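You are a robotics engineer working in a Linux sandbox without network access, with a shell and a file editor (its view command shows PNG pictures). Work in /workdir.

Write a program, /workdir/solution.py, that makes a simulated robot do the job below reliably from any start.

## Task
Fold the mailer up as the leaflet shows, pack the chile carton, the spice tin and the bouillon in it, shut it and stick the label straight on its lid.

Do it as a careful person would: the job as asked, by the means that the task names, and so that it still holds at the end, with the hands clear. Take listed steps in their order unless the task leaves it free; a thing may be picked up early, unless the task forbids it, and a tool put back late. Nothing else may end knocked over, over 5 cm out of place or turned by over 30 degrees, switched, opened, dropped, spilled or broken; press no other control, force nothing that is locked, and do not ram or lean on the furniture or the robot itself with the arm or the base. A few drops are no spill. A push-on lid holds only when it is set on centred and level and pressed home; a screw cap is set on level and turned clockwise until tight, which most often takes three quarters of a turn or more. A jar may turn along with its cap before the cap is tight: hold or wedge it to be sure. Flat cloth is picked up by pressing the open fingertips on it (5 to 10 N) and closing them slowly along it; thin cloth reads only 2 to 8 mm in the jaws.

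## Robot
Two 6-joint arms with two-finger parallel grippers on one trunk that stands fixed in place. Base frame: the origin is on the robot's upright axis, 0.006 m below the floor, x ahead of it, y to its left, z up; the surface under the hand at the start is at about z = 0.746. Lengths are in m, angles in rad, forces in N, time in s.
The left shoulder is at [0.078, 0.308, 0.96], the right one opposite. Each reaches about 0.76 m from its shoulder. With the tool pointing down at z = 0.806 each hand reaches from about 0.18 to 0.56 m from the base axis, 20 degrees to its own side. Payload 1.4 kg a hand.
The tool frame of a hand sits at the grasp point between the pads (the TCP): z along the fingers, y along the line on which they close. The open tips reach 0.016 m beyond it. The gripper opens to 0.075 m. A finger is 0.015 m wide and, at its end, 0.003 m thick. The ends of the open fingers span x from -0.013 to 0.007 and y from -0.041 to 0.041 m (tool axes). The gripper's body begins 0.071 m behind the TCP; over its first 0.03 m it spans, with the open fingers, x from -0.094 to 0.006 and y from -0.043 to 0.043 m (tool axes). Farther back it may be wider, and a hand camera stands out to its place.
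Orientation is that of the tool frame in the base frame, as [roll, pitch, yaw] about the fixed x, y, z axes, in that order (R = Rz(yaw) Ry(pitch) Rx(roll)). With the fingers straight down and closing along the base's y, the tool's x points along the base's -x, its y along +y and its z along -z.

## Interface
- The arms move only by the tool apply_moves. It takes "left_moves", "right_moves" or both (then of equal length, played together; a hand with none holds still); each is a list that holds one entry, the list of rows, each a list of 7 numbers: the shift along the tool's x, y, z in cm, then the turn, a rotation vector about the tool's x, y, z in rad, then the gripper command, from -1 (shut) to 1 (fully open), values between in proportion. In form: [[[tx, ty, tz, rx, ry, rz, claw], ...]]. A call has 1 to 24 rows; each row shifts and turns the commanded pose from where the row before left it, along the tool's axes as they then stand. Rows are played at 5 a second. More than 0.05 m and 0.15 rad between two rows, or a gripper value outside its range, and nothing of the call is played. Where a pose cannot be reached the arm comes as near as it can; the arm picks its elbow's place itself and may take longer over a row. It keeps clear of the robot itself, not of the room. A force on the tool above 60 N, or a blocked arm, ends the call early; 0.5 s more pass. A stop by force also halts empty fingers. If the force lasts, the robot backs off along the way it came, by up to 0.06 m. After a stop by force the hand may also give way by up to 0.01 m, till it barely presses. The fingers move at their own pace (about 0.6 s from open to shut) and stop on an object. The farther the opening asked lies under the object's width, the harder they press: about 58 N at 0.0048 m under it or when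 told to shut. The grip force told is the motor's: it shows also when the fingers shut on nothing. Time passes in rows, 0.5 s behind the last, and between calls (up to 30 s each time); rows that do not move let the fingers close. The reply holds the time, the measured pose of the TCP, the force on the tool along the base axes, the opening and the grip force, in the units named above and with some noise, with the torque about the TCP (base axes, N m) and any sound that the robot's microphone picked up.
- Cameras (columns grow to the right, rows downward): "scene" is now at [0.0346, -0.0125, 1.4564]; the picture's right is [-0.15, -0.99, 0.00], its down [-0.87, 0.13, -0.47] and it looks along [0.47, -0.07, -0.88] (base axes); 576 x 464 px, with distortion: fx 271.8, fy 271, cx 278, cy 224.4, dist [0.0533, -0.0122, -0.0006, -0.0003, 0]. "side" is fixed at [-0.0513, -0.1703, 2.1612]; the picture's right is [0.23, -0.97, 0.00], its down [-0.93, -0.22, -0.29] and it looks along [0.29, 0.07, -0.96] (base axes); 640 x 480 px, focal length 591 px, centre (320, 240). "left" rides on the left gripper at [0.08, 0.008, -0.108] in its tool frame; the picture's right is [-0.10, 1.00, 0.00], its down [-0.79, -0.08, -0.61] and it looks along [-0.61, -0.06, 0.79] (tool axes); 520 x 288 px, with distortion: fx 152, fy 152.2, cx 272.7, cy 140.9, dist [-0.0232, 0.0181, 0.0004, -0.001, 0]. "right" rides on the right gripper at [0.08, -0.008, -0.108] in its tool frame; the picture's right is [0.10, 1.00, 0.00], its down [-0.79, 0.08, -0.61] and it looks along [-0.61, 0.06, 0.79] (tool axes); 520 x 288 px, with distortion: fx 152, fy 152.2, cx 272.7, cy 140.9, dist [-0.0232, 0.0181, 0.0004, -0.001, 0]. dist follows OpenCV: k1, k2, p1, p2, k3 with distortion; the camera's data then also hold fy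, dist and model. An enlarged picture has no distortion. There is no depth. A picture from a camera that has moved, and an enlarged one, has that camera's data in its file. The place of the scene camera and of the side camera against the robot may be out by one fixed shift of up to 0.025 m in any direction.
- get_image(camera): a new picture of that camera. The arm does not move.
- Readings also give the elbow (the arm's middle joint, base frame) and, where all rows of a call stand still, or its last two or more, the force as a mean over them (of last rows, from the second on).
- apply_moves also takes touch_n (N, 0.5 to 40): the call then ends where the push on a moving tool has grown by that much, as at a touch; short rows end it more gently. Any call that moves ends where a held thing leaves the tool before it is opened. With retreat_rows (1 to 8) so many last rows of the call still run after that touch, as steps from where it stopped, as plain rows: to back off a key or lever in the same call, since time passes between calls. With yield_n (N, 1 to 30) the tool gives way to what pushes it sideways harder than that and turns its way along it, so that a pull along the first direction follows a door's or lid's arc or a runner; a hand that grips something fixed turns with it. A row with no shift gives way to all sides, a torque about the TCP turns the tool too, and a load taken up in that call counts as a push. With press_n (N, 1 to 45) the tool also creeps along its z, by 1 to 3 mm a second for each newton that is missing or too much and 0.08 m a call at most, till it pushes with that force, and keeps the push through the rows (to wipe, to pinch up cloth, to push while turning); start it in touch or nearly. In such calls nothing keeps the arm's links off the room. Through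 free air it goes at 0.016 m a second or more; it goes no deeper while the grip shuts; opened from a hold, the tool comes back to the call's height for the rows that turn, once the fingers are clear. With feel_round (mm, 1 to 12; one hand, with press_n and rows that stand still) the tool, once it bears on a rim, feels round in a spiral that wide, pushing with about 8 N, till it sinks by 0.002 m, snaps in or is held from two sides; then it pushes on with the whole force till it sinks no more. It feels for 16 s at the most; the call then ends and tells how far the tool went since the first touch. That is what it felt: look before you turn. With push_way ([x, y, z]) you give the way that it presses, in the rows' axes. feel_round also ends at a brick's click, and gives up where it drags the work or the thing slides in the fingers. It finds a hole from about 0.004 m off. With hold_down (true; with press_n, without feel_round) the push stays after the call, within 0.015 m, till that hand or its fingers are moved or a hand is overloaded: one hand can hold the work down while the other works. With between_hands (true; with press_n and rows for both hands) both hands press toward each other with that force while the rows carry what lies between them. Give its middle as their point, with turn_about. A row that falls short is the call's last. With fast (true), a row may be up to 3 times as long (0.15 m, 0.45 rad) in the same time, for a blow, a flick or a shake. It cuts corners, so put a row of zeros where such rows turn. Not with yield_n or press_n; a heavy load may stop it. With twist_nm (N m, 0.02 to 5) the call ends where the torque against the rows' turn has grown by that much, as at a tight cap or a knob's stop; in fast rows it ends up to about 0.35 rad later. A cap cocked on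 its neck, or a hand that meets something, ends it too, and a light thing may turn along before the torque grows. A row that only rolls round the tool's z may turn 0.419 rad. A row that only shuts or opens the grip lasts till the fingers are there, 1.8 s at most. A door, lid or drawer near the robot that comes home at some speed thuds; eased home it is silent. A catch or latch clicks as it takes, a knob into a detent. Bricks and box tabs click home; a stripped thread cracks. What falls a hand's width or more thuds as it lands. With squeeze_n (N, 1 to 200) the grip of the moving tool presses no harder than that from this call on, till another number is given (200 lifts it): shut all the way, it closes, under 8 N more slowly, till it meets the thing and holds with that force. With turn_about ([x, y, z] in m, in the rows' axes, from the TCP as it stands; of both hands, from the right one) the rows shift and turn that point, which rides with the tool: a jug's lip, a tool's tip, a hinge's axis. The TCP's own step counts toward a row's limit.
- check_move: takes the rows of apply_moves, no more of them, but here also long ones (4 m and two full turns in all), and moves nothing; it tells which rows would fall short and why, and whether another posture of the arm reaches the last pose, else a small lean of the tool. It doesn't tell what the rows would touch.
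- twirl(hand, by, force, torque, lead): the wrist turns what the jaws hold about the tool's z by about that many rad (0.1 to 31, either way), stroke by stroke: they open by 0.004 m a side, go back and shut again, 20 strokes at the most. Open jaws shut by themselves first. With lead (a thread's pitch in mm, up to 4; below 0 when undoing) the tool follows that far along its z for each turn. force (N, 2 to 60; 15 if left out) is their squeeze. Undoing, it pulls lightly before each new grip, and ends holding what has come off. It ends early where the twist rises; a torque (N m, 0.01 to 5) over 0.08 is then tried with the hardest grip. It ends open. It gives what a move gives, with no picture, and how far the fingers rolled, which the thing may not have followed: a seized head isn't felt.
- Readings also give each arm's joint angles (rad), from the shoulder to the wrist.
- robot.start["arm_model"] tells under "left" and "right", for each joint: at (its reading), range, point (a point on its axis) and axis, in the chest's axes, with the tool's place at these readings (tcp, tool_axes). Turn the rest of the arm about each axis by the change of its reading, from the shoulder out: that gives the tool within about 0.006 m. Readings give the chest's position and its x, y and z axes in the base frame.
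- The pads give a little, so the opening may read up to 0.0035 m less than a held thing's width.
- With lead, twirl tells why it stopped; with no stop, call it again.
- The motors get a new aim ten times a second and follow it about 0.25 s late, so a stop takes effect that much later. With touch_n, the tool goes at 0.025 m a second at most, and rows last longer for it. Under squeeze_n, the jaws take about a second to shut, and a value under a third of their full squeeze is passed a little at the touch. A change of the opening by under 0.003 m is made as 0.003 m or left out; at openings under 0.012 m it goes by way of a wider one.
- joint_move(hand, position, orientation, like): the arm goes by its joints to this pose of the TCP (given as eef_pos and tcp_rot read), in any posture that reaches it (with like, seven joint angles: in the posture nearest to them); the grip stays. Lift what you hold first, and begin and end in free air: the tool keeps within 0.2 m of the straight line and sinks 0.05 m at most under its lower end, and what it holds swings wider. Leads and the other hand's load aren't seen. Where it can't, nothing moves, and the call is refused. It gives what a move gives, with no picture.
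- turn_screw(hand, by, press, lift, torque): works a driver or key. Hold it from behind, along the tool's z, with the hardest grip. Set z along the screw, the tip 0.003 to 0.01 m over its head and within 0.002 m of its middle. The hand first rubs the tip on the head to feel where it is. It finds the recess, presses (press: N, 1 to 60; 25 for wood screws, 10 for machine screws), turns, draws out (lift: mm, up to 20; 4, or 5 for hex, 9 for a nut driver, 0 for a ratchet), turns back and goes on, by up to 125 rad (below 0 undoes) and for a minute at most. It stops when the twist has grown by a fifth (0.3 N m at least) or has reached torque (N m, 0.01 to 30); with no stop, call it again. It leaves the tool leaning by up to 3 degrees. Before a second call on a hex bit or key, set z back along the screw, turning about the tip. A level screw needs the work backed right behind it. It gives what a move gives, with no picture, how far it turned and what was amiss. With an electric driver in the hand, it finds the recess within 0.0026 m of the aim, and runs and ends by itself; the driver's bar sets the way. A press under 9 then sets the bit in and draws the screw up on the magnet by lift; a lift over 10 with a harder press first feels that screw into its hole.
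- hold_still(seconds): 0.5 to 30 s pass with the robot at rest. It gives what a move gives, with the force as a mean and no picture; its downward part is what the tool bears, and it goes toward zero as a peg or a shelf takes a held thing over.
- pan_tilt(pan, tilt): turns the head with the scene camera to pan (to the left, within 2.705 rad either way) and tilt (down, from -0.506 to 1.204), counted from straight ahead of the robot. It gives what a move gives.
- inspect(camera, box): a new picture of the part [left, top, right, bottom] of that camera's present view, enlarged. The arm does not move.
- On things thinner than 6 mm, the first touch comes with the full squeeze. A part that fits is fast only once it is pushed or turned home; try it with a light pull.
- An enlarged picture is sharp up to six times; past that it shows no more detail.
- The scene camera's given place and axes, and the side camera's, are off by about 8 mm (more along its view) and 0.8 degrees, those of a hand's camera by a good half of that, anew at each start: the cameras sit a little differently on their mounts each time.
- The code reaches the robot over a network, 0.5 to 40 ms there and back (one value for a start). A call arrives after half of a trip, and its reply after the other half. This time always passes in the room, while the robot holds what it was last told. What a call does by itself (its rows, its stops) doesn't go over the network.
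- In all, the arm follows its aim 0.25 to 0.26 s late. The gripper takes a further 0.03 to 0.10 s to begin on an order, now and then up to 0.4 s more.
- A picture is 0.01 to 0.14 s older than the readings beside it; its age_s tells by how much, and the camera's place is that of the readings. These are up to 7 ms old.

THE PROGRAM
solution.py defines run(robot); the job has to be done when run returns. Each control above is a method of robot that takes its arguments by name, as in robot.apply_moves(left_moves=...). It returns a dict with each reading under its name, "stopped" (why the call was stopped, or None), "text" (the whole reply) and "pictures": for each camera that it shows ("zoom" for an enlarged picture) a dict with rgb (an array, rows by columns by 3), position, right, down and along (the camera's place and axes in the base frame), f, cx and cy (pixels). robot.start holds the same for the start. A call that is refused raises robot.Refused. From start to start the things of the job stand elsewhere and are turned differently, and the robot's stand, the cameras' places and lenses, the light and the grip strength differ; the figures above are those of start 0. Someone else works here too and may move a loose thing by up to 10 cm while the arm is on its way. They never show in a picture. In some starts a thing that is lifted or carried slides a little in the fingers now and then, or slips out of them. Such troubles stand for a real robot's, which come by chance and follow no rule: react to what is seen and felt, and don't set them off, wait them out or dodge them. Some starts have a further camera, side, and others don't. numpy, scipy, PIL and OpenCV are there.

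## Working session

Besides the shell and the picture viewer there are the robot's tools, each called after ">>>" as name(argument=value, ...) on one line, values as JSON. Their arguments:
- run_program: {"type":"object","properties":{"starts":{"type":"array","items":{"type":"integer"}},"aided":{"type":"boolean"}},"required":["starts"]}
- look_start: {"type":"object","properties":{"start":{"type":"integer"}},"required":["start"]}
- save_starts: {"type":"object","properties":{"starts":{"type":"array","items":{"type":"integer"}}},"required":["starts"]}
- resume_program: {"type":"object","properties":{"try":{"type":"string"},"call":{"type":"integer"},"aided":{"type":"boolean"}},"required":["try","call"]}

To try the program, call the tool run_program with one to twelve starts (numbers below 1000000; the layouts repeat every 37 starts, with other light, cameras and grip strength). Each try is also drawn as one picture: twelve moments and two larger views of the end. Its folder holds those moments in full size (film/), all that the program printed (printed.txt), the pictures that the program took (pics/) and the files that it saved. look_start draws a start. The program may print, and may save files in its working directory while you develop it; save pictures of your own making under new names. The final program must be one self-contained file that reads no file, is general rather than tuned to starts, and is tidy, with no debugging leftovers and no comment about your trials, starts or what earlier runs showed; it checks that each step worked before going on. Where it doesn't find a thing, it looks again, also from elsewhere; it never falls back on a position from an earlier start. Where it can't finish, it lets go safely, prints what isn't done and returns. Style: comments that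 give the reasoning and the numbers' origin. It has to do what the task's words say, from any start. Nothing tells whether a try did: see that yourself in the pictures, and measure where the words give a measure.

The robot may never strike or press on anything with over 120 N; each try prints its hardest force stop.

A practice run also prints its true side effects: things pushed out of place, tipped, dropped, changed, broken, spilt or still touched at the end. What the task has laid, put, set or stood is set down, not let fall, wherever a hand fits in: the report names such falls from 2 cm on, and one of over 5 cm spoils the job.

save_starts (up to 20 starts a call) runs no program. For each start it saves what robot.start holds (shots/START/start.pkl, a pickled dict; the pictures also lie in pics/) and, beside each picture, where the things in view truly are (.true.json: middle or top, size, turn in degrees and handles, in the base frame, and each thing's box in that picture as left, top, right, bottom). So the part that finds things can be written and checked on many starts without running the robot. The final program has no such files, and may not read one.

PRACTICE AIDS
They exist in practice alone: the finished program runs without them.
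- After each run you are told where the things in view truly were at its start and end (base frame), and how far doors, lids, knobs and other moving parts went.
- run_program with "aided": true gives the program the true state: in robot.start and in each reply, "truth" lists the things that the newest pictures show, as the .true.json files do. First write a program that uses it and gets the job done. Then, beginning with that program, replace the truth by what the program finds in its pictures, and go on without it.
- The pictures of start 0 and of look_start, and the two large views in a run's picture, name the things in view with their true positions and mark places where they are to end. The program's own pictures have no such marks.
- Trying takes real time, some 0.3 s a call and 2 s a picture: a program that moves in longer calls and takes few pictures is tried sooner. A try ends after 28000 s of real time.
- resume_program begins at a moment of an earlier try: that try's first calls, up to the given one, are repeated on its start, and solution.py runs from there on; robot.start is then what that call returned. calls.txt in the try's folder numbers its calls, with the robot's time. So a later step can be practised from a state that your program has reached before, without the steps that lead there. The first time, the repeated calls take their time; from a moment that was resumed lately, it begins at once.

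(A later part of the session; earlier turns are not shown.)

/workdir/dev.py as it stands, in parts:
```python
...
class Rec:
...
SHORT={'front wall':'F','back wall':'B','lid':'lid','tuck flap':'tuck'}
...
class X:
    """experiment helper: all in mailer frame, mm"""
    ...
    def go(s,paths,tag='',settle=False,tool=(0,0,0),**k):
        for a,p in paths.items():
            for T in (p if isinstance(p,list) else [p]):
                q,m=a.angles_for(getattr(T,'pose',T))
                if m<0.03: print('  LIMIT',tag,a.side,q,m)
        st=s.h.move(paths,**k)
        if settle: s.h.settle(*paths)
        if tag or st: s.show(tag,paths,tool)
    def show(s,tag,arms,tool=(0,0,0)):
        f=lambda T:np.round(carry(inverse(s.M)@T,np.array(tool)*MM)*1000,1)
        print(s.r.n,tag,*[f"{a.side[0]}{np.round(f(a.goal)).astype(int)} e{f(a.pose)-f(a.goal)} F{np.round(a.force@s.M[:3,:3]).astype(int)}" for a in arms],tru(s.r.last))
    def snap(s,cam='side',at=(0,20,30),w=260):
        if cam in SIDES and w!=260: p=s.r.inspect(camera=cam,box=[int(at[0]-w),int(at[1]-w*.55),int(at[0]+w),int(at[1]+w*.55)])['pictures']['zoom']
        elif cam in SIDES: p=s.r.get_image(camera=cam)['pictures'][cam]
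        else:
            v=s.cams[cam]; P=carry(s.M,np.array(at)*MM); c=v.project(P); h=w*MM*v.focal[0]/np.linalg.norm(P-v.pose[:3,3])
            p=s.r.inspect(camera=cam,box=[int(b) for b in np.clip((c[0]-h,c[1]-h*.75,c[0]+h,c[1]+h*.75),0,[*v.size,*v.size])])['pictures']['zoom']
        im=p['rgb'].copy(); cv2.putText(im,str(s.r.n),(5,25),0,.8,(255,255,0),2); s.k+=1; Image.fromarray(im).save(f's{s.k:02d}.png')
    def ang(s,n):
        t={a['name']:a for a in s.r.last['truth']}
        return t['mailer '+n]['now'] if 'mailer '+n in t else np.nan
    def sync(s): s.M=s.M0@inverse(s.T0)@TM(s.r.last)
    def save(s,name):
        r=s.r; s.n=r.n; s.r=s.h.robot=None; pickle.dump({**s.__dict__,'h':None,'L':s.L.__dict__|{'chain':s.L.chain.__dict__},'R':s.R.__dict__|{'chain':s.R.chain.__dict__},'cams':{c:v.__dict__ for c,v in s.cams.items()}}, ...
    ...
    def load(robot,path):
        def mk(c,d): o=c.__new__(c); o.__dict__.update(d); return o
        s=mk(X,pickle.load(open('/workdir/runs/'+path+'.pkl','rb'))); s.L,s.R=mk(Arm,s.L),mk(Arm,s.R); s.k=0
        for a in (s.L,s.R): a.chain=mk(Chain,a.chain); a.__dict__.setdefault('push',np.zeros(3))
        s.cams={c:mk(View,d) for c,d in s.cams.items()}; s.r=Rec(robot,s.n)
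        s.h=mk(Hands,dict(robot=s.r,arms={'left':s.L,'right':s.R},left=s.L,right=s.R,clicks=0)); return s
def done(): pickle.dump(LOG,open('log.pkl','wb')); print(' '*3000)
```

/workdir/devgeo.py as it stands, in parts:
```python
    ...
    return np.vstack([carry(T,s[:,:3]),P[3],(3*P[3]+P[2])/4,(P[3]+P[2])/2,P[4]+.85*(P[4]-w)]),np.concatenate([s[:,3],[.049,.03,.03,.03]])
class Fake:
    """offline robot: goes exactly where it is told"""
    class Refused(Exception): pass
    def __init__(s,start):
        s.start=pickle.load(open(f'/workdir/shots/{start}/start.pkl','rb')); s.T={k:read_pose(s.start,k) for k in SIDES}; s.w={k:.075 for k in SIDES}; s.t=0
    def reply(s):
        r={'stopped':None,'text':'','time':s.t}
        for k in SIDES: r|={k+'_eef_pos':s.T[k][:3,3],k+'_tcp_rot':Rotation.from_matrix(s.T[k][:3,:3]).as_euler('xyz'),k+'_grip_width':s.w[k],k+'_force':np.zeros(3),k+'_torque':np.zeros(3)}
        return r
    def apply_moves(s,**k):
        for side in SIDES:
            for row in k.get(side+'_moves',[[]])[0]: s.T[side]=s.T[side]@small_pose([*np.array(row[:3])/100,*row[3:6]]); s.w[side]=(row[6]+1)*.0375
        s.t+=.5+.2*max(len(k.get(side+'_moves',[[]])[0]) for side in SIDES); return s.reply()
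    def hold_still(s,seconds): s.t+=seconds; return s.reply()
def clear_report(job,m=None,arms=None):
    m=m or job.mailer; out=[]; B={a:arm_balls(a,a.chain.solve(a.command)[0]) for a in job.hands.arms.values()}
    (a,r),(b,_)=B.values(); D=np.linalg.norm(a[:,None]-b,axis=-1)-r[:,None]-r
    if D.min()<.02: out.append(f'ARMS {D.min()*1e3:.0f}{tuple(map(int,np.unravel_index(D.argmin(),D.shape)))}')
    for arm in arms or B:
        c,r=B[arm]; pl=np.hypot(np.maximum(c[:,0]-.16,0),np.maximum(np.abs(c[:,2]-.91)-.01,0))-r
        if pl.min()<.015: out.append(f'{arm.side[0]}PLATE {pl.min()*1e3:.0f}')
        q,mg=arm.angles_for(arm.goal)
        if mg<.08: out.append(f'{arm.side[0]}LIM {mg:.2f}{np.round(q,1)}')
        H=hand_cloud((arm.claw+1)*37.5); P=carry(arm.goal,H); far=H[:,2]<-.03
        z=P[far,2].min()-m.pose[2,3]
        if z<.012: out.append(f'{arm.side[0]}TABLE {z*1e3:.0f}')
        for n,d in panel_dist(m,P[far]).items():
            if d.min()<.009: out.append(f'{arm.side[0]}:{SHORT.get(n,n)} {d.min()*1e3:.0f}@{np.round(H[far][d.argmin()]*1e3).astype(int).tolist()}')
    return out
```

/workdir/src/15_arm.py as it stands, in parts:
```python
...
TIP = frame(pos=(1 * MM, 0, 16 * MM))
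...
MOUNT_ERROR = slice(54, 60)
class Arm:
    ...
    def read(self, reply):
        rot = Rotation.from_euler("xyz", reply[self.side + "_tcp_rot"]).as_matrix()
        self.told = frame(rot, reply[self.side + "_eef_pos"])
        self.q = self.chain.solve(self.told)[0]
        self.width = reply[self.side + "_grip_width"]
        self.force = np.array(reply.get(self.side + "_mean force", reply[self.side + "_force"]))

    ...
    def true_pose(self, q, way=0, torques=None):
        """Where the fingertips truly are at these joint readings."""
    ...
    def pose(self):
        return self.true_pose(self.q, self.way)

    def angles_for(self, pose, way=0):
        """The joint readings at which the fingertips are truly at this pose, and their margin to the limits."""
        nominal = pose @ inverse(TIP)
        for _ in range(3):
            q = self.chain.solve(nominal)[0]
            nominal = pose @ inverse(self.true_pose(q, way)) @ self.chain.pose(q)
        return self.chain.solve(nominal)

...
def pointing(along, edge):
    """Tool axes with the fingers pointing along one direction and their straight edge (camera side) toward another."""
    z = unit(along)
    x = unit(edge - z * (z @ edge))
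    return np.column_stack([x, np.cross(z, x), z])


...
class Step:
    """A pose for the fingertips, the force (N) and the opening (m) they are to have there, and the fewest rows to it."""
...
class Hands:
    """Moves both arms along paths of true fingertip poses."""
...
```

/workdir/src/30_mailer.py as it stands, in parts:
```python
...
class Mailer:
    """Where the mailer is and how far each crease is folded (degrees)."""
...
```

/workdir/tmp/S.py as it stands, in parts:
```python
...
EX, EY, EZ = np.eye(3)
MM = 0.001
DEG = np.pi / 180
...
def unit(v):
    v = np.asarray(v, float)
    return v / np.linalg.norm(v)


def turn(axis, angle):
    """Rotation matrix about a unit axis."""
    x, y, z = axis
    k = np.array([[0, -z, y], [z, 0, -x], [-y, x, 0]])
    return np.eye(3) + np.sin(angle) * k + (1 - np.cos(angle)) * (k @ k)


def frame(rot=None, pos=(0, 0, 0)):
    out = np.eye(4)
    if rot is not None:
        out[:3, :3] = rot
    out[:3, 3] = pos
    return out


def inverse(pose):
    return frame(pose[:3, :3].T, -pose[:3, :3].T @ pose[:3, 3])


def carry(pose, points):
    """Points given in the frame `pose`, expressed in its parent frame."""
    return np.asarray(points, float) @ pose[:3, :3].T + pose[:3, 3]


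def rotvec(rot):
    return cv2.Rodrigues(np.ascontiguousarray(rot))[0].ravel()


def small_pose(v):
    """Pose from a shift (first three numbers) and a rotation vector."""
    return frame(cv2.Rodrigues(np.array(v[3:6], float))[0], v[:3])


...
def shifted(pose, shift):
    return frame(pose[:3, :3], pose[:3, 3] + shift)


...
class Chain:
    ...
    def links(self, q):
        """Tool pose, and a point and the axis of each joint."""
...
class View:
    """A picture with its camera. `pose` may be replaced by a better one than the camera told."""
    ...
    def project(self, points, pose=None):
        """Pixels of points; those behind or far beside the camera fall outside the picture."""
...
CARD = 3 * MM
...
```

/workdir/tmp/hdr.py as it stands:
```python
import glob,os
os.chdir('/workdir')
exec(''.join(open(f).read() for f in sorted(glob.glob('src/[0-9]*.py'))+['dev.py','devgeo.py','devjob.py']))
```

```bash
cd /workdir && cat > src/35_plan.py <<'E'
# ------------------------------------------------------------- keeping clear

def hand_surface():
    """Points (m) all over a shut hand and its camera, and for each the finger it moves with (-1, 1; 0 for none)."""
    points = []
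    for back in (8, 16, 26, 36, 46, 54, 64, 76):        # each finger is a plate with one straight and one slanting edge
        slant, thick = np.interp(back, (0, 54, 64), (-6, -58, -94)), np.interp(back, (0, 16, 66), (2.3, 5.5, 25))
        points += [(x, side * y, -back, side) for x in np.linspace(slant, 6, int((6 - slant) / 13) + 2)
                   for side in (-1, 1) for y in (0, thick)]
    points += [(x, y, -back, 0) for back in (87, 102, 117) for x in np.linspace(-95, 5, 8) for y in np.linspace(-44, 44, 7)
               if back == 87 or abs(y) == 44 or x in (-95, 5)]
    points += [(x, y, -back, 0) for x in (68, 85, 102) for y in (-28, -9, 9, 28) for back in (116, 135, 155)]
    points += [(x, y, -130, 0) for x in (20, 36, 52) for y in (-15, 15)]
    return np.array(points)[:, :3] * MM, np.array(points)[:, 3:] * EY / 2


HAND_POINTS, HAND_SPREAD = hand_surface()
# Balls (tool axes; centre and radius) that cover a hand, for keeping the arms apart. With those of the wrist
# and forearm in arm_balls they were sized to agree with check_move.
HAND_BALLS = np.array([(0, 0, 0, 12), (-25, 0, -40, 33), (-75, 19, -75, 27), (-75, -19, -75, 27), (-10, 16, -80, 31),
                       (-10, -16, -80, 31), (86, 0, -125, 24), (36, 0, -120, 20), (-44, 0, -130, 34),
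                       (-45, 0, -175, 34)]) * MM
WRIST_BALLS = slice(8, None)


def arm_balls(arm, q):
    tool, joints, _ = arm.chain.links(q)
    motor = joints[4] + 0.85 * (joints[4] - carry(tool, arm.chain.wrist))
    others = [joints[3], motor, (3 * joints[3] + joints[2]) / 4, (joints[3] + joints[2]) / 2]
    return np.vstack([carry(tool, HAND_BALLS[:, :3]), others]), np.append(HAND_BALLS[:, 3], (0.049, 0.03, 0.03, 0.03))


def sides_of(corners):
    """Outward normals of a convex polygon's sides, and their distances from the origin."""
    corners = corners[:, :2]
    runs = np.roll(corners, -1, axis=0) - corners
    normals = runs[:, ::-1] * (1, -1) / np.linalg.norm(runs, axis=1, keepdims=True)
    normals *= np.sign(np.sum((corners - corners.mean(0)) * normals, axis=1, keepdims=True))
    return normals, np.sum(corners * normals, axis=1)


PANEL_SIDES = {name: sides_of(panel[3]) for name, panel in PANELS.items()}


class Block:
    """A box-shaped thing: its pose and half its size."""

    def __init__(self, pose, size):
        self.pose, self.half = pose, np.divide(size, 2)

    def distance(self, points):
        beyond = np.abs(carry(inverse(self.pose), points)) - self.half
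        return np.linalg.norm(np.maximum(beyond, 0), axis=-1) + np.minimum(beyond.max(-1), 0)


class Flap:
    """A panel of the mailer where it stands."""

    def __init__(self, name, pose):
        self.name, self.back = name, inverse(pose)

    def distance(self, points):
        local, (normals, offsets) = carry(self.back, points), PANEL_SIDES[self.name]
        return np.hypot(np.maximum((local[:, :2] @ normals.T - offsets).max(1), 0), local[:, 2]) - CARD / 2


def raised_flaps(mailer, folds=None):
    frames = Mailer(mailer.pose, mailer.angles | (folds or {})).frames()
    return [Flap(name, frames[name]) for name, panel in PANELS.items()
            if carry(frames[name], panel[3])[:, 2].max() > mailer.pose[2, 3] + 8 * MM]


# The plate that carries the arms juts out over the table.
PLATE = Block(frame(pos=(0, 0, 0.908)), (0.32, 1.1, 0.024))


def shortfall(gaps, wanted):
    """By how many mm the nearest gap is under the wanted one; further such gaps add a little, to show the way out."""
    short = np.maximum(wanted - gaps / MM, 0)
    return short.max(initial=0) + 0.03 * short.sum()


class Room:
    """All that the arms have to keep clear of."""

    def __init__(self, mailer, table):
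        self.mailer, self.table, self.things = mailer, table, {}

    def strains(self, arm, pose, q, opening, flaps, others, touch=()):
        """How much (about mm) an arm in this posture lacks of the wanted gaps. `others` are the other arm's balls;
        the fingers' front 40 mm may touch the things and flaps named in `touch`."""
        balls, radii = arm_balls(arm, q)
        points = np.vstack([carry(pose, HAND_POINTS + opening * HAND_SPREAD), balls[WRIST_BALLS]])
        sizes = np.append(np.zeros(len(HAND_POINTS)), radii[WRIST_BALLS])
        behind = np.append(HAND_POINTS[:, 2] < -40 * MM, radii[WRIST_BALLS] > 0)
        out = {"table": shortfall((points[:, 2] - sizes)[behind] - self.table, 12),
               "plate": shortfall(PLATE.distance(balls) - radii, 14),
               "arm": shortfall((np.linalg.norm(balls[:, None] - others[0], axis=-1) - others[1]).min(1) - radii, 22)}
        for name, thing in [*self.things.items(), *((flap.name, flap) for flap in flaps)]:
            gaps = thing.distance(points) - sizes
            out[name] = max(out.get(name, 0), shortfall(gaps[behind] if name in touch else gaps, 8))
        return out


def search(cost, free, start=None):
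    """The values of the `free` settings, each (preferred, least, most), that cost least: a pattern search from
    the preferred ones, and from random ones as long as these leave a real strain."""
    best, low, high = np.array(list(free.values()), float).reshape(-1, 3).T
    preferred, span, random = best.copy(), high - low, np.random.default_rng(0)

    def total(values):
        return cost(dict(zip(free, values))) + 4 * np.sum(((values - preferred) / span) ** 2)

    def descend(values):
        least = total(values)
        for share in (0.2, 0.1, 0.05, 0.025):
            moved = least > 0.3
            while moved:
                moved = False
                for change in np.vstack([np.diag(span), -np.diag(span)]) * share:
                    tried = np.clip(values + change, low, high)
                    if (tried != values).any() and (worth := total(tried)) < least - 0.02:
                        values, least, moved = tried, worth, True
        return least, values

    least, best = descend(preferred if start is None else np.array([start[name] for name in free]))
    for _ in range(2):
        if least > 7:
            worth, values = descend(min(random.uniform(low, high, (40, len(span))), key=total))
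            if worth < least:
                least, best = worth, values
    return dict(zip(free, best))


E
cat > src/45_job.py <<'E'
# ------------------------------------------------------------ planned moves

NO_PUSH = np.zeros(3)


class Manoeuvre:
    """Steps for one arm that depend on some settings, each (preferred, least, most), which planning may vary."""

    def __init__(self, arm, make, touch=(), **free):
        self.arm, self.make, self.touch, self.free = arm, make, touch, free
        self.settings = None

    def steps(self):
        return self.make(**self.settings)


class Mover:
    """Plans and plays moves that keep clear of the room and of the other arm."""

    def __init__(self, hands, room):
        self.hands, self.room, self.mailer = hands, room, room.mailer
        self.left, self.right = hands.left, hands.right

    def other(self, arm):
        return self.left if arm is self.right else self.right

    def strains(self, arm, steps, touch=(), beside=None):
        """The worst strains along some steps. `beside` are steps that the other arm takes meanwhile or later."""
        other, opening, worst = self.other(arm), (arm.claw + 1) * 0.0375, {}
        postures = [other.angles_for(step.pose)[0] for step in beside] if beside else [other.aim]
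        others = [np.concatenate(part) for part in zip(*(arm_balls(other, q) for q in postures))]
        swept = [flap for step in beside or () if step.folds for flap in raised_flaps(self.mailer, step.folds)]
        for step in steps:
            opening = opening if step.opening is None else step.opening
            q, margin = arm.angles_for(step.pose)
            flaps = raised_flaps(self.mailer, step.folds) + (swept if step is steps[-1] else [])
            strains = self.room.strains(arm, step.pose, q, opening, flaps, others, touch)
            for name, strain in (strains | {"reach": 150 * max(0.12 - margin, 0)}).items():
                worst[name] = max(worst.get(name, 0), strain)
        return worst

    def plan(self, manoeuvre, beside=None):
        """Choose a manoeuvre's settings; gives the strain that is left."""
        def cost(settings):
            return sum(self.strains(manoeuvre.arm, manoeuvre.make(**settings), manoeuvre.touch, beside).values())

        manoeuvre.settings = search(cost, manoeuvre.free, manoeuvre.settings)
        return cost(manoeuvre.settings)

    def rest_pose(self, arm):
        return frame(pointing(-EZ, -EX), (0.3, -arm.sign * 0.36, self.room.table + 0.2))

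    def way_strain(self, arm, poses, opening):
        """The worst strain on the way through some poses, going by the joints."""
        flaps, others = raised_flaps(self.mailer), arm_balls(self.other(arm), self.other(arm).aim)
        solved = [arm.angles_for(pose) for pose in poses]
        worst, angles = 300 * max(0.05 - min(margin for _, margin in solved), 0), [arm.aim] + [q for q, _ in solved]
        for a, b in zip(angles, angles[1:]):
            for q in np.linspace(a, b, int(np.abs(b - a).max() / 0.08) + 3)[1:-1]:
                worst = max(worst, sum(self.room.strains(arm, arm.true_pose(q), q, opening, flaps, others).values()))
        return worst

    def travel(self, arm, pose, opening=None):
        """Go through free air to a pose, by the first way that is clear or else by the clearest."""
        here, rest, random = arm.goal, self.rest_pose(arm), np.random.default_rng(0)
        width = max((arm.claw + 1) * 0.0375, opening or 0)

        def aside(at, back=0.09, shift=(0, 0, 0)):
            return shifted(at @ frame(pos=-back * EZ), shift)

        def anywhere(at):
            return aside(at, random.uniform(0, 0.12), random.uniform((-0.08, -0.08, 0), (0.03, 0.08, 0.12)))

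        ways = [[], [aside(pose)], [aside(here)], [aside(here), aside(pose)], [aside(here), rest, aside(pose)]]
        ways += [[anywhere(here), *[rest][:count % 2], anywhere(pose)] for count in range(24)]
        least, best = np.inf, None
        for way in ways:
            strain = self.way_strain(arm, way + [pose], width) + 0.3 * len(way)
            if strain < least:
                least, best = strain, way
            if least < 2:
                break
        steps = [Step(p, opening=opening) for p in best + [pose]]
        self.travelled = least
        return self.hands.move({arm: steps}, pace=0.04, by_joints=True, rest=0)

    def park(self, *arms):
        for arm in arms:
            self.travel(arm, self.rest_pose(arm))

    def reach(self, arm, step):
        return self.travel(arm, step.pose, step.opening)

    def move(self, arm, steps, tag="", **options):
        return self.hands.move({arm: steps}, **options)

    def wait(self, seconds):
        self.hands.robot.hold_still(seconds=seconds)


E
cat > src/50_fold.py <<'E'
# ------------------------------------------------------------------- folding

FORK = 34       # opening (mm) of a hand that works a flap with one finger


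def leaning(arm, out, back=0, spin=0):
    """Tool axes (in the mailer's) of a hand that leans to its own side and back toward the robot, in degrees.
    Its camera is on the robot's side; a spin of 90 brings that to the hand's own side."""
    return (turn(EY, arm.sign * out * DEG) @ turn(EX, back * DEG) @ turn(EZ, arm.sign * spin * DEG)
            @ pointing(-EZ, -EY))


def polar(radius, degrees):
    return radius * np.cos(degrees * DEG), radius * np.sin(degrees * DEG)


class Edge:
    """A place on a free edge of the flat blank. `inward` is square to the edge, `camera` runs along it."""

    def __init__(self, mailer, at, inward, camera):
        self.mailer, self.at, self.inward, self.camera = mailer, np.append(at, 0), unit(inward), unit(camera)
        self.pad = -np.sign(np.cross(-EZ, self.camera) @ self.inward) * FORK / 2      # the outer finger's tool y

    def axes(self, ramp, lean, yaw=0):
        return (turn(np.cross(self.inward, self.camera), yaw * DEG) @ turn(np.cross(-EZ, self.inward), ramp * DEG)
                @ turn(np.cross(EZ, self.camera), lean * DEG) @ pointing(-EZ, self.camera))

    def hand(self, corner, inset, rise, rot):
        """The hand's pose with a corner (-6 or 6 mm) of the outer finger's tip so far in from the edge and so high."""
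        at = self.at + corner * self.camera + inset * self.inward + rise * EZ
        return self.mailer.hand(at, rot, (corner, self.pad, 0))

    def push(self, inward, up):
        return self.mailer.way(inward * self.inward + up * EZ)

    def steps(self, force, lean=0, ramp=22):
        """The tip is blunt and cannot wedge under the card. So one corner of it lifts the edge by friction while
        the finger leans over, which leaves the other corner below the card, and that one is then swung under."""
        first, low = self.axes(8, lean, 6), 12 * np.sin(lean * DEG) - 1
        return [Step(self.hand(-6, -6, 30, first), opening=FORK * MM),
                Step(self.hand(-6, -4, low + 9, first), rows=3),
                Step(self.hand(-6, -3, low, first), rows=3),
                Step(self.hand(-6, 0, low, first), self.push(force, -2), rows=3),
                Step(self.hand(-6, 0.5, low + 1, first), self.push(force, 1), rows=3),
                Step(self.hand(-6, 1, low + 9, self.axes(10, lean + 22, 6)), self.push(force, 1.5), rows=4),
                Step(self.hand(6, 3, 4, self.axes(ramp, lean + 22, -6)), self.push(force, 1.5), rows=3)]


def hold_for(job, work, x, y, force=28):
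    """Plan a manoeuvre, and press the blank on the table with the other hand where that is out of its way."""
    arm = job.other(work.arm)

    def make(x, y, out, back, spin):
        above, near, on = (job.mailer.hand((x, y, z), leaning(arm, out, back, spin)) for z in (30, 10, 3))
        return [Step(above, opening=0), Step(near, rows=2), Step(on, rows=3)]

    hold = Manoeuvre(arm, make, x=x, y=y, out=(30, 0, 55), back=(15, -15, 45), spin=(0, -90, 130))
    job.plan(work)
    job.plan(hold, beside=work.steps())
    steps = hold.steps()
    job.reach(arm, steps[0])
    job.move(arm, steps[1:] + [Step(steps[-1].pose, -force * EZ, rows=4)], "hold")


def let_go(job, arm):
    job.move(arm, [Step(arm.goal, NO_PUSH, rows=3), Step(shifted(arm.goal, 0.027 * EZ), rows=2)], rest=0)
    job.park(arm)


def raise_front_wall(job):
    arm, mailer = job.right, job.mailer

    def make(x, ramp, lean):
        edge = Edge(mailer, (x, -129.4), EY, EX)

        def under_wall(angle, force=5.5):
            run, rise = polar(np.interp(angle, (10, 60), (59, 52)), angle)
            rot = edge.axes(np.interp(angle, (60, 100), (ramp, 10)), np.interp(angle, (10, 100), (22, lean)), -3)
            push = edge.push(*polar(force, np.interp(angle, (60, 130), (25, -40))))
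            return Step(edge.hand(6, 63 - run, rise, rot), push, rows=2, folds={"front wall": angle})

        return (edge.steps(6, ramp=ramp) + [under_wall(angle) for angle in (10, 25, 40, 55, 70, 85, 100, 115, 135)]
                + [under_wall(110, 3), under_wall(85, 0), under_wall(55, 0)])

    work = Manoeuvre(arm, make, ["front wall"], x=(30, 20, 70), ramp=(22, 12, 24), lean=(22, 10, 35))
    hold_for(job, work, (0, -60, 40), (10, -10, 45), 35)
    job.look()
    job.plan(work)
    steps = work.steps()
    job.reach(arm, steps[0])
    job.move(arm, steps[1:7], "walk", rest=0)
    job.move(arm, steps[7:-3], "over")
    job.wait(4)
    job.move(arm, steps[-3:], "off")
    job.look({"front wall": 78})
    job.park(arm)
    let_go(job, job.left)


def raise_back_wall(job):
    """The back wall has no free edge: it is raised by the left wing, which lies between the open fingers."""
    arm, mailer = job.left, job.mailer
    edge = Edge(mailer, (-139, 175), (0.864, 0.504, 0), (0.504, -0.864, 0))

    def under_wing(back, ahead, down=0.35, lag=0, load=1.0, out=0):
        folds = {"back wall": back, "lid": 22 * load * min(1, back / 31), "left lid wing": 8 * load}
        lid = inverse(mailer.pose) @ Mailer(mailer.pose, folds).frames()["lid"]
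        depth = np.interp(back, (0, 50), (13, 1))       # at first the wing's edge rides on the sloping pad
        at = carry(lid, np.array([-120, np.interp(back, (10, 50), (195, 215)), -depth]) * MM) / MM
        along = unit((0.88, ahead, -np.interp(back, (0, 60, 135), (0.52, 0.35, down))))
        rot = pointing(along, turn(EX, -lag * DEG) @ -lid[:3, 1])
        push = mailer.way(2.3 * load * min(1, back / 31) * lid[:3, 2])
        return Step(mailer.hand(at - out * along, rot, (0, edge.pad, 0)), push, FORK * MM, folds=folds)

    def make_lift(lean, ahead):
        return (edge.steps(4.5, lean) + [under_wing(back, ahead) for back in (10, 20, 35, 50, 65)]
                + [under_wing(50, ahead, load=0.5), under_wing(33, ahead, load=0)])

    def make_fold(ahead, down, lag):
        def at(back, **more):
            share = np.interp(back, (50, 135), (0, 1))
            return under_wing(back, (1 - share) * lift.settings["ahead"] + share * ahead, down, share * lag, **more)

        return ([at(50, load=0.5)] + [at(back) for back in (65, 80, 95, 110, 125, 135)]
                + [at(120, load=0.7), at(105, load=0.4), at(90, load=0.2), at(74, load=0), at(74, load=0, out=50)])

    lift = Manoeuvre(arm, make_lift, ["left lid wing"], lean=(3, 0, 10), ahead=(0.25, 0, 0.6))
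    fold = Manoeuvre(arm, make_fold, ["left lid wing"], ahead=(0, -0.4, 0.3), down=(0.35, 0.1, 0.7), lag=(10, 0, 30))
    hold_for(job, lift, (0, -40, 50), (0, -25, 25))
    job.look()
    job.plan(lift)
    steps = lift.steps()
    job.reach(arm, steps[0])
    job.move(arm, steps[1:7], "walk", rest=0)
    job.move(arm, steps[7:-2], "up", rest=0)
    job.move(arm, steps[-2:], "down")
    job.look({"back wall": 33})
    let_go(job, job.right)
    hold_for(job, fold, (138, 125, 160), (0, -30, 30), 35)
    job.look()
    job.plan(fold)
    steps = fold.steps()
    job.move(arm, steps[:-5], "over")
    job.wait(4)
    job.move(arm, steps[-5:], "off")
    job.look({"back wall": 78})
    job.park(arm)
    let_go(job, job.right)


def ear_push(job, arm, end):
    """Push an ear round with the shut fingers; `end` is -1 at the front wall and 1 at the back wall."""
    mailer, name = job.mailer, f"{arm.side} {'front' if end < 0 else 'back'} ear"

    def make(out, back, spin, later_out, later_back):
        def behind(angle, force=0.0):
            ear = inverse(mailer.pose) @ Mailer(mailer.pose, mailer.angles | {name: angle}).frames()[name]
            at = carry(ear, np.array([arm.sign * 150, end * 102, -4]) * MM) / MM
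            rot = leaning(arm, *(np.interp(angle, (0, 140), ends) for ends in ((out, later_out), (back, later_back))), spin)
            return Step(mailer.hand(at, rot), mailer.way(force * ear[:3, 2]), 0, folds={name: max(angle, 0)})

        return [behind(-25)] + [behind(angle, 1.5) for angle in (0, 25, 50, 75, 100, 120, 140)] + [behind(105), behind(60)]

    return Manoeuvre(arm, make, [name], out=(25, 0, 55), back=(10, -20, 35), spin=(0, -90, 130), later_out=(20, 0, 45),
                     later_back=(10, -20, 45))


def fold_ears(job, arm):
    pushes = [ear_push(job, arm, end) for end in (-1, 1)]
    for push in pushes:
        job.plan(push)
    hold_for(job, Manoeuvre(arm, lambda: pushes[0].steps() + pushes[1].steps(), PANELS), (0, -60, 60), (0, -35, 35), 22)
    for push in pushes:
        job.look()
        job.plan(push)
        steps = push.steps()
        job.reach(arm, steps[0])
        job.move(arm, steps[1:-2], "ear")
        job.wait(3)
        job.move(arm, steps[-2:], "off")
        job.look({push.touch[0]: 84})
    job.park(arm)
    let_go(job, job.other(arm))


E
python3 - <<'E'
s=open('/workdir/devgeo.py').read()
s=s[s.index('class Fake'):s.index('def clear_report')]
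open('/workdir/devgeo.py','w').write(s.replace("'text':''","'text':'time: 0'"))
E
cat > devjob.py <<'E'
# ---- dev: job on truth
class DevJob(Mover):
    verbose=True
    @staticmethod
    def of(x):
        m=Mailer(x.M,getattr(x,'angles',None)); j=DevJob(x.h,Room(m,x.M0[2,3]-.0015)); j.x=x; j.dry=False; j.verbose=False; j.look(); return j
    @staticmethod
    def fake(pos=(.42,0),yaw=-90,angles=None):
        j=DevJob(Hands(Rec(Fake(31))),Room(Mailer(frame(turn(EZ,yaw*DEG),(*pos,.74)),angles),.7385)); j.dry=True
        j.hands.move({a:j.rest_pose(a) for a in (j.left,j.right)},by_joints=True)
        return j
    def look(s,expect={}):
        s.mailer.angles|=expect
        if s.dry: return
        s.x.sync(); s.mailer.pose=s.x.M
        for t in s.x.r.last['truth']:
            if 'now' in t: s.mailer.angles[t['name'][7:]]=t['now']
        s.x.angles=s.mailer.angles
    def plan(s,m,beside=None):
        t=time.process_time(); c=Mover.plan(s,m,beside)
        if m.free and (s.verbose or c>6): print('  plan',m.arm.side[0],m.make.__qualname__.split('.')[0],' '.join(f'{k}={v:.2g}' if abs(v)<1 else f'{k}={v:.0f}' for k,v in m.settings.items()),'|',*[f'{SHORT.get(k,k)}:{v:.0f}' for k,v in s.strains(m.arm,m.steps(),m.touch,beside).items() if v>1],f'({time.process_time()-t:.0f}s)')
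        return c
    def travel(s,arm,pose,opening=None):
        st=Mover.travel(s,arm,pose,opening)
        if s.travelled>5 or st: print('  travel',arm.side[0],round(s.travelled),st or '')
        return st
    def move(s,arm,steps,tag='',**k):
        st=Mover.move(s,arm,steps,**k)
        if not s.dry and (tag or st): s.x.show(tag,[arm])
        return st
E
cat > tmp/t.py <<'E'
exec(open('/workdir/tmp/hdr.py').read())
for pos,yaw in (((.431,-.006),-78),((.39,0),-90)):
    print(pos,yaw); j=DevJob.fake(pos,yaw)
    raise_front_wall(j); raise_back_wall(j); fold_ears(j,j.right)
E
time python3 tmp/t.py 2>&1 | uniq | head -50
```

```text
(0.431, -0.006) -78
  plan r raise_front_wall x=30 ramp=22 lean=22 | (0s)
  plan l hold_for x=-25 y=10 out=41 back=3 spin=0 | (4s)
  plan r raise_front_wall x=30 ramp=22 lean=22 | (0s)
  plan l raise_back_wall lean=6 ahead=0.25 | (1s)
  plan r hold_for x=0 y=0 out=30 back=15 spin=0 | (0s)
  plan l raise_back_wall lean=6 ahead=0.25 | (1s)
  plan l raise_back_wall ahead=-0.14 down=0.65 lag=19 | Lfe:2 (2s)
  plan r hold_for x=145 y=0 out=41 back=15 spin=0 | (2s)
  plan l raise_back_wall ahead=-0.14 down=0.65 lag=19 | Lfe:2 (1s)
  plan r ear_push out=25 back=10 spin=0 later_out=20 later_back=10 | (0s)
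  plan r ear_push out=25 back=10 spin=-44 later_out=20 later_back=30 | (2s)
  plan l hold_for x=0 y=0 out=30 back=27 spin=0 | (1s)
  plan r ear_push out=25 back=10 spin=0 later_out=20 later_back=10 | (0s)
  plan r ear_push out=25 back=10 spin=-44 later_out=20 later_back=30 | (1s)
(0.39, 0) -90
  plan r raise_front_wall x=30 ramp=22 lean=22 | (0s)
  plan l hold_for x=-40 y=10 out=30 back=-2 spin=22 | (3s)
  plan r raise_front_wall x=30 ramp=22 lean=22 | (0s)
  plan l raise_back_wall lean=7 ahead=0.25 | (1s)
  plan r hold_for x=0 y=0 out=30 back=15 spin=0 | (0s)
  plan l raise_back_wall lean=7 ahead=0.25 | (1s)
  plan l raise_back_wall ahead=0.043 down=0.7 lag=30 | Lfe:4 (6s)
  plan r hold_for x=145 y=0 out=41 back=15 spin=0 | (2s)
  plan l raise_back_wall ahead=0.043 down=0.7 lag=30 | Lfe:4 (5s)
  plan r ear_push out=30 back=21 spin=0 later_out=20 later_back=10 | (1s)
  plan r ear_push out=30 back=21 spin=130 later_out=22 later_back=10 | (2s)
  plan l hold_for x=0 y=0 out=36 back=27 spin=0 | (2s)
  plan r ear_push out=30 back=21 spin=0 later_out=20 later_back=10 | (0s)
  travel r 8 
  plan r ear_push out=30 back=21 spin=130 later_out=22 later_back=10 | (1s)
real	0m44.135s
user	0m44.194s
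sys	0m0.056s
```

```bash
cd /workdir
cat > exp/f1.py <<'E'
def run(robot):
    x=X.load(robot,'012_start31/cal'); j=DevJob.of(x); x.snap()
    raise_front_wall(j); x.snap(); x.save('front')
    if x.ang('front wall')<50: return done()
    x.snap(at=(-40,170,30),w=120)
    raise_back_wall(j); x.snap(); x.save('back')
    if x.ang('back wall')<50: return done()
    fold_ears(j,j.right); x.snap(); fold_ears(j,j.left); x.snap(); x.save('ears')
    done()
E
./mk exp/f1.py
```

```text
(no output)
```

>>> resume_program(try="012_start31", call=76, aided=true)

```text
start 31: the program ran to its end; ended at 289 s after 60 calls; force stops 0; side effects: none; picture: runs/021_start31/film.png
truly, at the start (base frame, m): mailer middle [0.431, -0.006, 0.738], turned -78.0 degrees; chile carton middle [0.421, 0.431, 0.745], turned -58.0 degrees; mailer inside top [0.435, -0.005, 0.739], turned -78.0 degrees; spice tin middle [0.374, 0.313, 0.745], turned -20.0 degrees; bouillon middle [0.228, -0.37, 0.744], turned -90.0 degrees; label middle [0.389, -0.405, 0.811], turned -94.0 degrees; mailer right front ear middle [0.362, -0.152, 0.738], turned to -0.0 degrees (shut 90.0, open 0.0); mailer right outer wall middle [0.458, -0.138, 0.738], turned to 0.0 degrees (shut 90.0, open 0.0); mailer right wall top middle [0.465, -0.172, 0.738], turned to 0.0 degrees (shut 90.0, open 0.0); mailer right inner wall middle [0.472, -0.206, 0.738], turned to 0.0 degrees (shut 90.0, open 0.0); mailer front wall middle [0.335, -0.025, 0.738], turned to 0.0 degrees (shut 90.0, open 0.0); mailer left front ear middle [0.31, 0.102, 0.738], turned to -0.0 degrees (shut 90.0, open 0.0); mailer left wall top middle [0.397, 0.161, 0.738], turned to 0.0 degrees (shut 90.0, open 0.0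); mailer left inner wall middle [0.39, 0.194, 0.738], turned to 0.0 degrees (shut 90.0, open 0.0); mailer left outer wall middle [0.404, 0.126, 0.738], turned to 0.0 degrees (shut 90.0, open 0.0); mailer right back ear middle [0.552, -0.114, 0.738], turned to 0.0 degrees (shut 90.0, open 0.0)
truly, at the end (base frame, m): mailer middle [0.431, -0.006, 0.738], turned -79.0 degrees; chile carton middle [0.421, 0.431, 0.745], turned -58.0 degrees; mailer inside top [0.435, -0.005, 0.739], turned -79.0 degrees; spice tin middle [0.374, 0.313, 0.745], turned -20.0 degrees; bouillon middle [0.228, -0.37, 0.744], turned -90.0 degrees; label middle [0.389, -0.405, 0.811], turned -94.0 degrees; label feeder middle [0.422, -0.408, 0.774], turned -94.0 degrees; mailer left inner wall middle [0.391, 0.195, 0.738], turned to 0.6 degrees (shut 90.0, open 0.0); mailer left wall top middle [0.397, 0.161, 0.738], turned to 0.3 degrees (shut 90.0, open 0.0); mailer right front ear middle [0.362, -0.152, 0.738], turned to -0.0 degrees (shut 90.0, open 0.0); mailer left outer wall middle [0.404, 0.127, 0.738], turned to -0.0 degrees (shut 90.0, open 0.0); mailer right inner wall middle [0.472, -0.206, 0.738], turned to -0.0 degrees (shut 90.0, open 0.0); mailer left front ear middle [0.311, 0.102, 0.738], turned to -0.0 degrees (shut 90.0, open 0.0); mailer right wall top middle [0.465, -0.172, 0.738], turned to 0.5 degrees (shut 90.0, open 0.0); mailer left back ear middle [0.5, 0.141, 0.738], turned to 0.0 degrees (shut 90.0, open 0.0); mailer right outer wall middle [0.458, -0.138, 0.738], turned to 0.0 degrees (shut 90.0, open 0.0)
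truly, parts that move: mailer right front ear turns from 90 (shut) to 0 (open) degrees: -0 at the start, -0 to -0 on the way, -0 at the end; mailer right outer wall turns from 90 (shut) to 0 (open) degrees: 0 at the start, 0 to 0 on the way, 0 at the end; mailer right wall top turns from 90 (shut) to 0 (open) degrees: 0 at the start, 0 to 0.5 on the way, 0.5 at the end; mailer right inner wall turns from 90 (shut) to 0 (open) degrees: 0 at the start, 0 to 0 on the way, -0 at the end; mailer front wall turns from 90 (shut) to 0 (open) degrees: 0 at the start, 0 to 0.8 on the way, 0 at the end; mailer left front ear turns from 90 (shut) to 0 (open) degrees: -0 at the start, -0 to -0 on the way, -0 at the end; mailer left wall top turns from 90 (shut) to 0 (open) degrees: 0 at the start, -0.6 to 0.3 on the way, 0.3 at the end; mailer left inner wall turns from 90 (shut) to 0 (open) degrees: 0 at the start, 0 to 0.6 on the way, 0.6 at the end
```

```bash
cd /workdir && W=170 ./last | head -60
```

```text
runs/021_start31
79 hold l[-20 10 3] e[ -8.7 -8.7 -16.6] F[ 3 2 30] M[431, -6, 738]/-78/0 
81 walk r[ 50 -112 12] e[-9.6 49.8 31.8] F[ 0 2 -2] M[431, -6, 738]/-78/0 F0.8
82 over r[ 51 -14 42] e[ 0.6 26.1 1.1] F[ 0 -3 1] M[431, -6, 738]/-78/0 F0.8
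84 off r[ 51 -82 52] e[ 1. -0.5 -3.1] F[-1 2 -1] M[431, -6, 738]/-78/0 F0.8
CHECKPOINT front 88
91 hold r[0 0 3] e[ 7.9 -12. -10.3] F[ 3 -4 32] M[431, -6, 738]/-78/0 F0.8
93 walk l[-125 184 13] e[ 7.4 -7.9 -3.4] F[ 0 0 -1] M[431, -6, 738]/-78/0 F0.8 B0.8 Lw4.1
95 up l[-115 82 143] e[ 3. -15. -4.9] F[ 1 2 -1] M[431, -6, 738]/-79/0 F0.8
96 down l[-112 179 84] e[ 1.4 -1.6 0.5] F[-1 -3 1] M[431, -6, 738]/-79/0 F0.8 Lw1.3
100 hold r[145 0 3] e[ 3.1 -7.1 -9.8] F[ 3 -3 36] M[431, -6, 738]/-79/0 F0.8 Lw1.3
102 over l[-127 -65 66] e[ -7.4 -15.6 -15.1] F[-1 1 2] M[431, -6, 738]/-79/0 F0.8
104 off l[-160 84 167] e[-0.1 2.7 0.2] F[ 1 2 -1] M[431, -6, 738]/-79/0 F0.8
CHECKPOINT back 108
110 hold l[0 0 3] e[-6.3 -6.8 -9.1] F[ 0 1 23] M[431, -6, 738]/-79/0 F0.8
112 ear r[ 64 -102 36] e[-2.5 -3.5 -6.5] F[ 1 -3 1] M[431, -6, 738]/-79/0 F0.8
114 off r[ 128 -101 42] e[-0.9 -0.9 -3.7] F[0 0 1] M[431, -6, 738]/-79/0 F0.8
116 ear r[ 64 102 35] e[-7.1 -4. -2.7] F[0 1 1] M[431, -6, 738]/-79/0 F0.8
118 off r[128 102 41] e[ 3.2 1.5 -0.6] F[ 0 -5 0] M[431, -6, 738]/-79/0 F0.8
124 hold r[0 0 3] e[ 2.1 -2.3 -4.1] F[ 2 -3 26] M[431, -6, 738]/-79/0 F0.8
126 ear l[ -64 -102 36] e[ 3.9 2. -2.2] F[-2 -1 0] M[431, -6, 738]/-79/0 
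128 off l[-128 -101 42] e[-0.8 0.1 -0.6] F[ 2 1 -1] M[431, -6, 738]/-79/0 
130 ear l[-64 102 35] e[ 2.3 -2.1 -3.1] F[-2 -3 0] M[431, -6, 738]/-79/0 Lw1.2
132 off l[-128 102 41] e[-1.4 0.1 -4.2] F[ 2 3 -1] M[431, -6, 738]/-79/0 Lw1.2
CHECKPOINT ears 136
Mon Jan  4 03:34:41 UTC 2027
```

```bash
cd /workdir && cat >> dev.py <<'E'
def tipsnap(x,arm,part,w=26,cam=None):
    cam=cam or arm
    if not hasattr(x,'mounts'): x.mounts={}
    if cam.side not in x.mounts:
        v=View(x.r.get_image(camera=cam.side)['pictures'][cam.side]); v.rgb=None; x.mounts[cam.side]=(inverse(cam.told@TIP)@v.told@small_pose(cam.errors[MOUNT_ERROR]),v.__dict__)
    m,d=x.mounts[cam.side]; v=View.__new__(View); v.__dict__.update(d); v.pose=cam.pose@m
    x.snap(cam.side,v.project(carry(arm.pose,np.array(part)*MM)),w)
E
cat > exp/f2.py <<'E'
def run(robot):
    x=X.load(robot,'012_start31/cal'); j=DevJob.of(x); R=x.R
    edge=Edge(j.mailer,(30,-129.4),EY,EX); st=edge.steps(6)
    hold_for(j,Manoeuvre(R,lambda:st,['front wall']),(0,-60,40),(10,-10,45),35); x.save('held')
    j.reach(R,st[0]); A=(-6,edge.pad,0)
    for i,s in enumerate(st[1:]):
        x.go({R:s},f's{i+1}',tool=A); Rm=(inverse(R.goal)@R.pose); print('     rot err',np.round((inverse(x.M)@R.goal)[:3,:3]@rotvec(Rm[:3,:3])/DEG,1)); tipsnap(x,R,(0,edge.pad,0))
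    done()
E
./mk exp/f2.py
```

```text
(no output)
```

>>> resume_program(try="012_start31", call=76, aided=true)

```text
start 31: the program ran to its end; ended at 133 s after 16 calls; force stops 0; side effects: kit box is still touched; picture: runs/022_start31/film.png
truly, at the start (base frame, m): mailer middle [0.431, -0.006, 0.738], turned -78.0 degrees; chile carton middle [0.421, 0.431, 0.745], turned -58.0 degrees; mailer inside top [0.435, -0.005, 0.739], turned -78.0 degrees; spice tin middle [0.374, 0.313, 0.745], turned -20.0 degrees; bouillon middle [0.228, -0.37, 0.744], turned -90.0 degrees; label middle [0.389, -0.405, 0.811], turned -94.0 degrees; mailer right front ear middle [0.362, -0.152, 0.738], turned to -0.0 degrees (shut 90.0, open 0.0); mailer right outer wall middle [0.458, -0.138, 0.738], turned to 0.0 degrees (shut 90.0, open 0.0); mailer right wall top middle [0.465, -0.172, 0.738], turned to 0.0 degrees (shut 90.0, open 0.0); mailer right inner wall middle [0.472, -0.206, 0.738], turned to 0.0 degrees (shut 90.0, open 0.0); mailer front wall middle [0.335, -0.025, 0.738], turned to 0.0 degrees (shut 90.0, open 0.0); mailer left front ear middle [0.31, 0.102, 0.738], turned to -0.0 degrees (shut 90.0, open 0.0); mailer left wall top middle [0.397, 0.161, 0.738], turned to 0.0 degrees (shut 90.0, open 0.0); mailer left inner wall middle [0.39, 0.194, 0.738], turned to 0.0 degrees (shut 90.0, open 0.0); mailer left outer wall middle [0.404, 0.126, 0.738], turned to 0.0 degrees (shut 90.0, open 0.0); mailer right back ear middle [0.552, -0.114, 0.738], turned to 0.0 degrees (shut 90.0, open 0.0)
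truly, at the end (base frame, m): mailer middle [0.431, -0.006, 0.738], turned -78.0 degrees; chile carton middle [0.421, 0.431, 0.745], turned -58.0 degrees; mailer inside top [0.435, -0.005, 0.739], turned -78.0 degrees; spice tin middle [0.374, 0.313, 0.745], turned -20.0 degrees; bouillon middle [0.228, -0.37, 0.744], turned -90.0 degrees; label middle [0.389, -0.405, 0.811], turned -94.0 degrees; mailer front wall middle [0.335, -0.025, 0.738], turned to 0.9 degrees (shut 90.0, open 0.0); mailer back wall middle [0.527, 0.014, 0.738], turned to 0.0 degrees (shut 90.0, open 0.0); mailer left outer wall middle [0.404, 0.126, 0.738], turned to 0.0 degrees (shut 90.0, open 0.0); mailer right front ear middle [0.362, -0.152, 0.738], turned to 0.0 degrees (shut 90.0, open 0.0); mailer left back ear middle [0.5, 0.141, 0.738], turned to 0.0 degrees (shut 90.0, open 0.0); mailer right outer wall middle [0.458, -0.138, 0.738], turned to 0.0 degrees (shut 90.0, open 0.0); mailer left wall top middle [0.397, 0.161, 0.738], turned to -0.0 degrees (shut 90.0, open 0.0); mailer left front ear middle [0.31, 0.102, 0.738], turned to 0.0 degrees (shut 90.0, open 0.0); mailer right wall top middle [0.465, -0.172, 0.738], turned to -0.0 degrees (shut 90.0, open 0.0); mailer left inner wall middle [0.39, 0.194, 0.738], turned to -0.0 degrees (shut 90.0, open 0.0)
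truly, parts that move: mailer right front ear turns from 90 (shut) to 0 (open) degrees: -0 at the start, -0 to -0 on the way, 0 at the end; mailer right outer wall turns from 90 (shut) to 0 (open) degrees: 0 at the start, 0 to 0 on the way, 0 at the end; mailer right wall top turns from 90 (shut) to 0 (open) degrees: 0 at the start, 0 to 0 on the way, -0 at the end; mailer right inner wall turns from 90 (shut) to 0 (open) degrees: 0 at the start, 0 to 0 on the way, 0 at the end; mailer front wall turns from 90 (shut) to 0 (open) degrees: 0 at the start, 0 to 0.9 on the way, 0.9 at the end; mailer left front ear turns from 90 (shut) to 0 (open) degrees: -0 at the start, -0 to -0 on the way, 0 at the end; mailer left wall top turns from 90 (shut) to 0 (open) degrees: 0 at the start, 0 to 0 on the way, -0 at the end; mailer left inner wall turns from 90 (shut) to 0 (open) degrees: 0 at the start, 0 to 0 on the way, -0 at the end
```

```bash
cd /workdir && W=170 ./last | head -60
```

```text
runs/022_start31
78 hold l[-15 10 3] e[ -8.1 -13.1 -17.6] F[ 4 2 30] M[431, -6, 738]/-78/0 
CHECKPOINT held 78
80 s1 r[ 24 -133 8] e[ 1.3 -0.5 -2. ] F[0 0 1] M[431, -6, 738]/-78/0 
 rot err [-0.1 -0.3 -0.2]
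83 s2 r[ 24 -132 -1] e[ 1.2 -0.7 1. ] F[ 0 -1 5] M[431, -6, 738]/-78/0 
 rot err [-0.2 -0.3 0.2]
85 s3 r[ 24 -129 -1] e[-0.5 2.6 0.7] F[ 1 -9 4] M[431, -6, 738]/-78/0 
 rot err [ 0.6 -0. 0.6]
87 s4 r[ 24 -129 0] e[-0.6 2.2 -0.4] F[ 0 -7 -1] M[431, -6, 738]/-78/0 
 rot err [ 0.6 -0.1 0.5]
89 s5 r[ 24 -128 8] e[-12.1 48.6 23.1] F[-1 0 -1] M[431, -6, 738]/-78/0 F0.9
 rot err [10.6 3. -0.1]
91 s6 r[ 25 -129 8] e[-11.5 52.5 30.3] F[-1 2 -1] M[431, -6, 738]/-78/0 F0.9
 rot err [11.1 2.4 -1. ]
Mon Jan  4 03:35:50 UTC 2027
```

View /workdir/tmp/a.png

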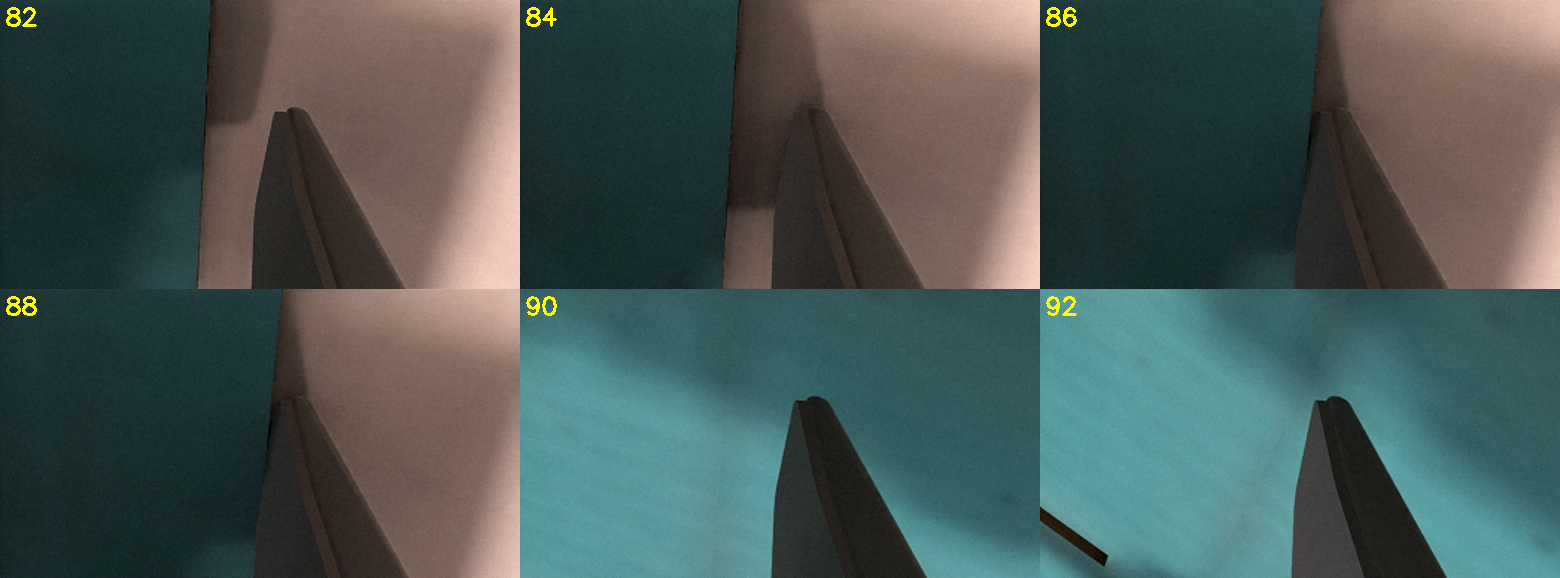

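```bash
cd /workdir && cat > exp/f3.py <<'E'
def run(robot):
    x=X.load(robot,'022_start31/held'); j=DevJob.of(x); R=x.R
    e=Edge(j.mailer,(30,-129.4),EY,EX); A=(-6,e.pad,0)
    def slipped(): return np.linalg.norm(R.pose[:3,3]-R.goal[:3,3])>.02
    def land(rot,N):
        x.go({R:[Step(e.hand(-6,-8,25,rot),NO_PUSH,rows=4),Step(e.hand(-6,-3,8,rot),rows=2),Step(e.hand(-6,-2,-1,rot),rows=3),Step(e.hand(-6,0,-1,rot),e.push(N,-2),rows=3)]})
    j.reach(R,e.steps(6)[0])
    for N,ramp,yaw in ((6,12,4),):
        land(e.axes(ramp,0,yaw),N)
        for z,lean in ((2,0),(4,0),(4,7),(5,14),(6,21)):
            x.go({R:Step(e.hand(-6,0,z,e.axes(ramp,lean,yaw)),e.push(N,.8),rows=3)},f'z{z} l{lean}',tool=A); tipsnap(x,R,(0,e.pad,0),w=20)
            if slipped(): break
    for ramp in (18,26,34):
        rot=e.axes(ramp,0,0); land(rot,6); x.show(f'ramp{ramp}',[R],A)
        for a in (4,10,20):
            r,z=polar(63,a); x.go({R:Step(e.hand(-6,63-r,z-1,rot),e.push(6,.17*a),rows=3)},f'a{a}',tool=A,rest=0)
            if slipped(): break
        else: x.go({R:Step(e.hand(-6,-5,3,rot),NO_PUSH,rows=4)},'back',tool=A,rest=0)
    done()
E
./mk exp/f3.py
```

```text
(no output)
```

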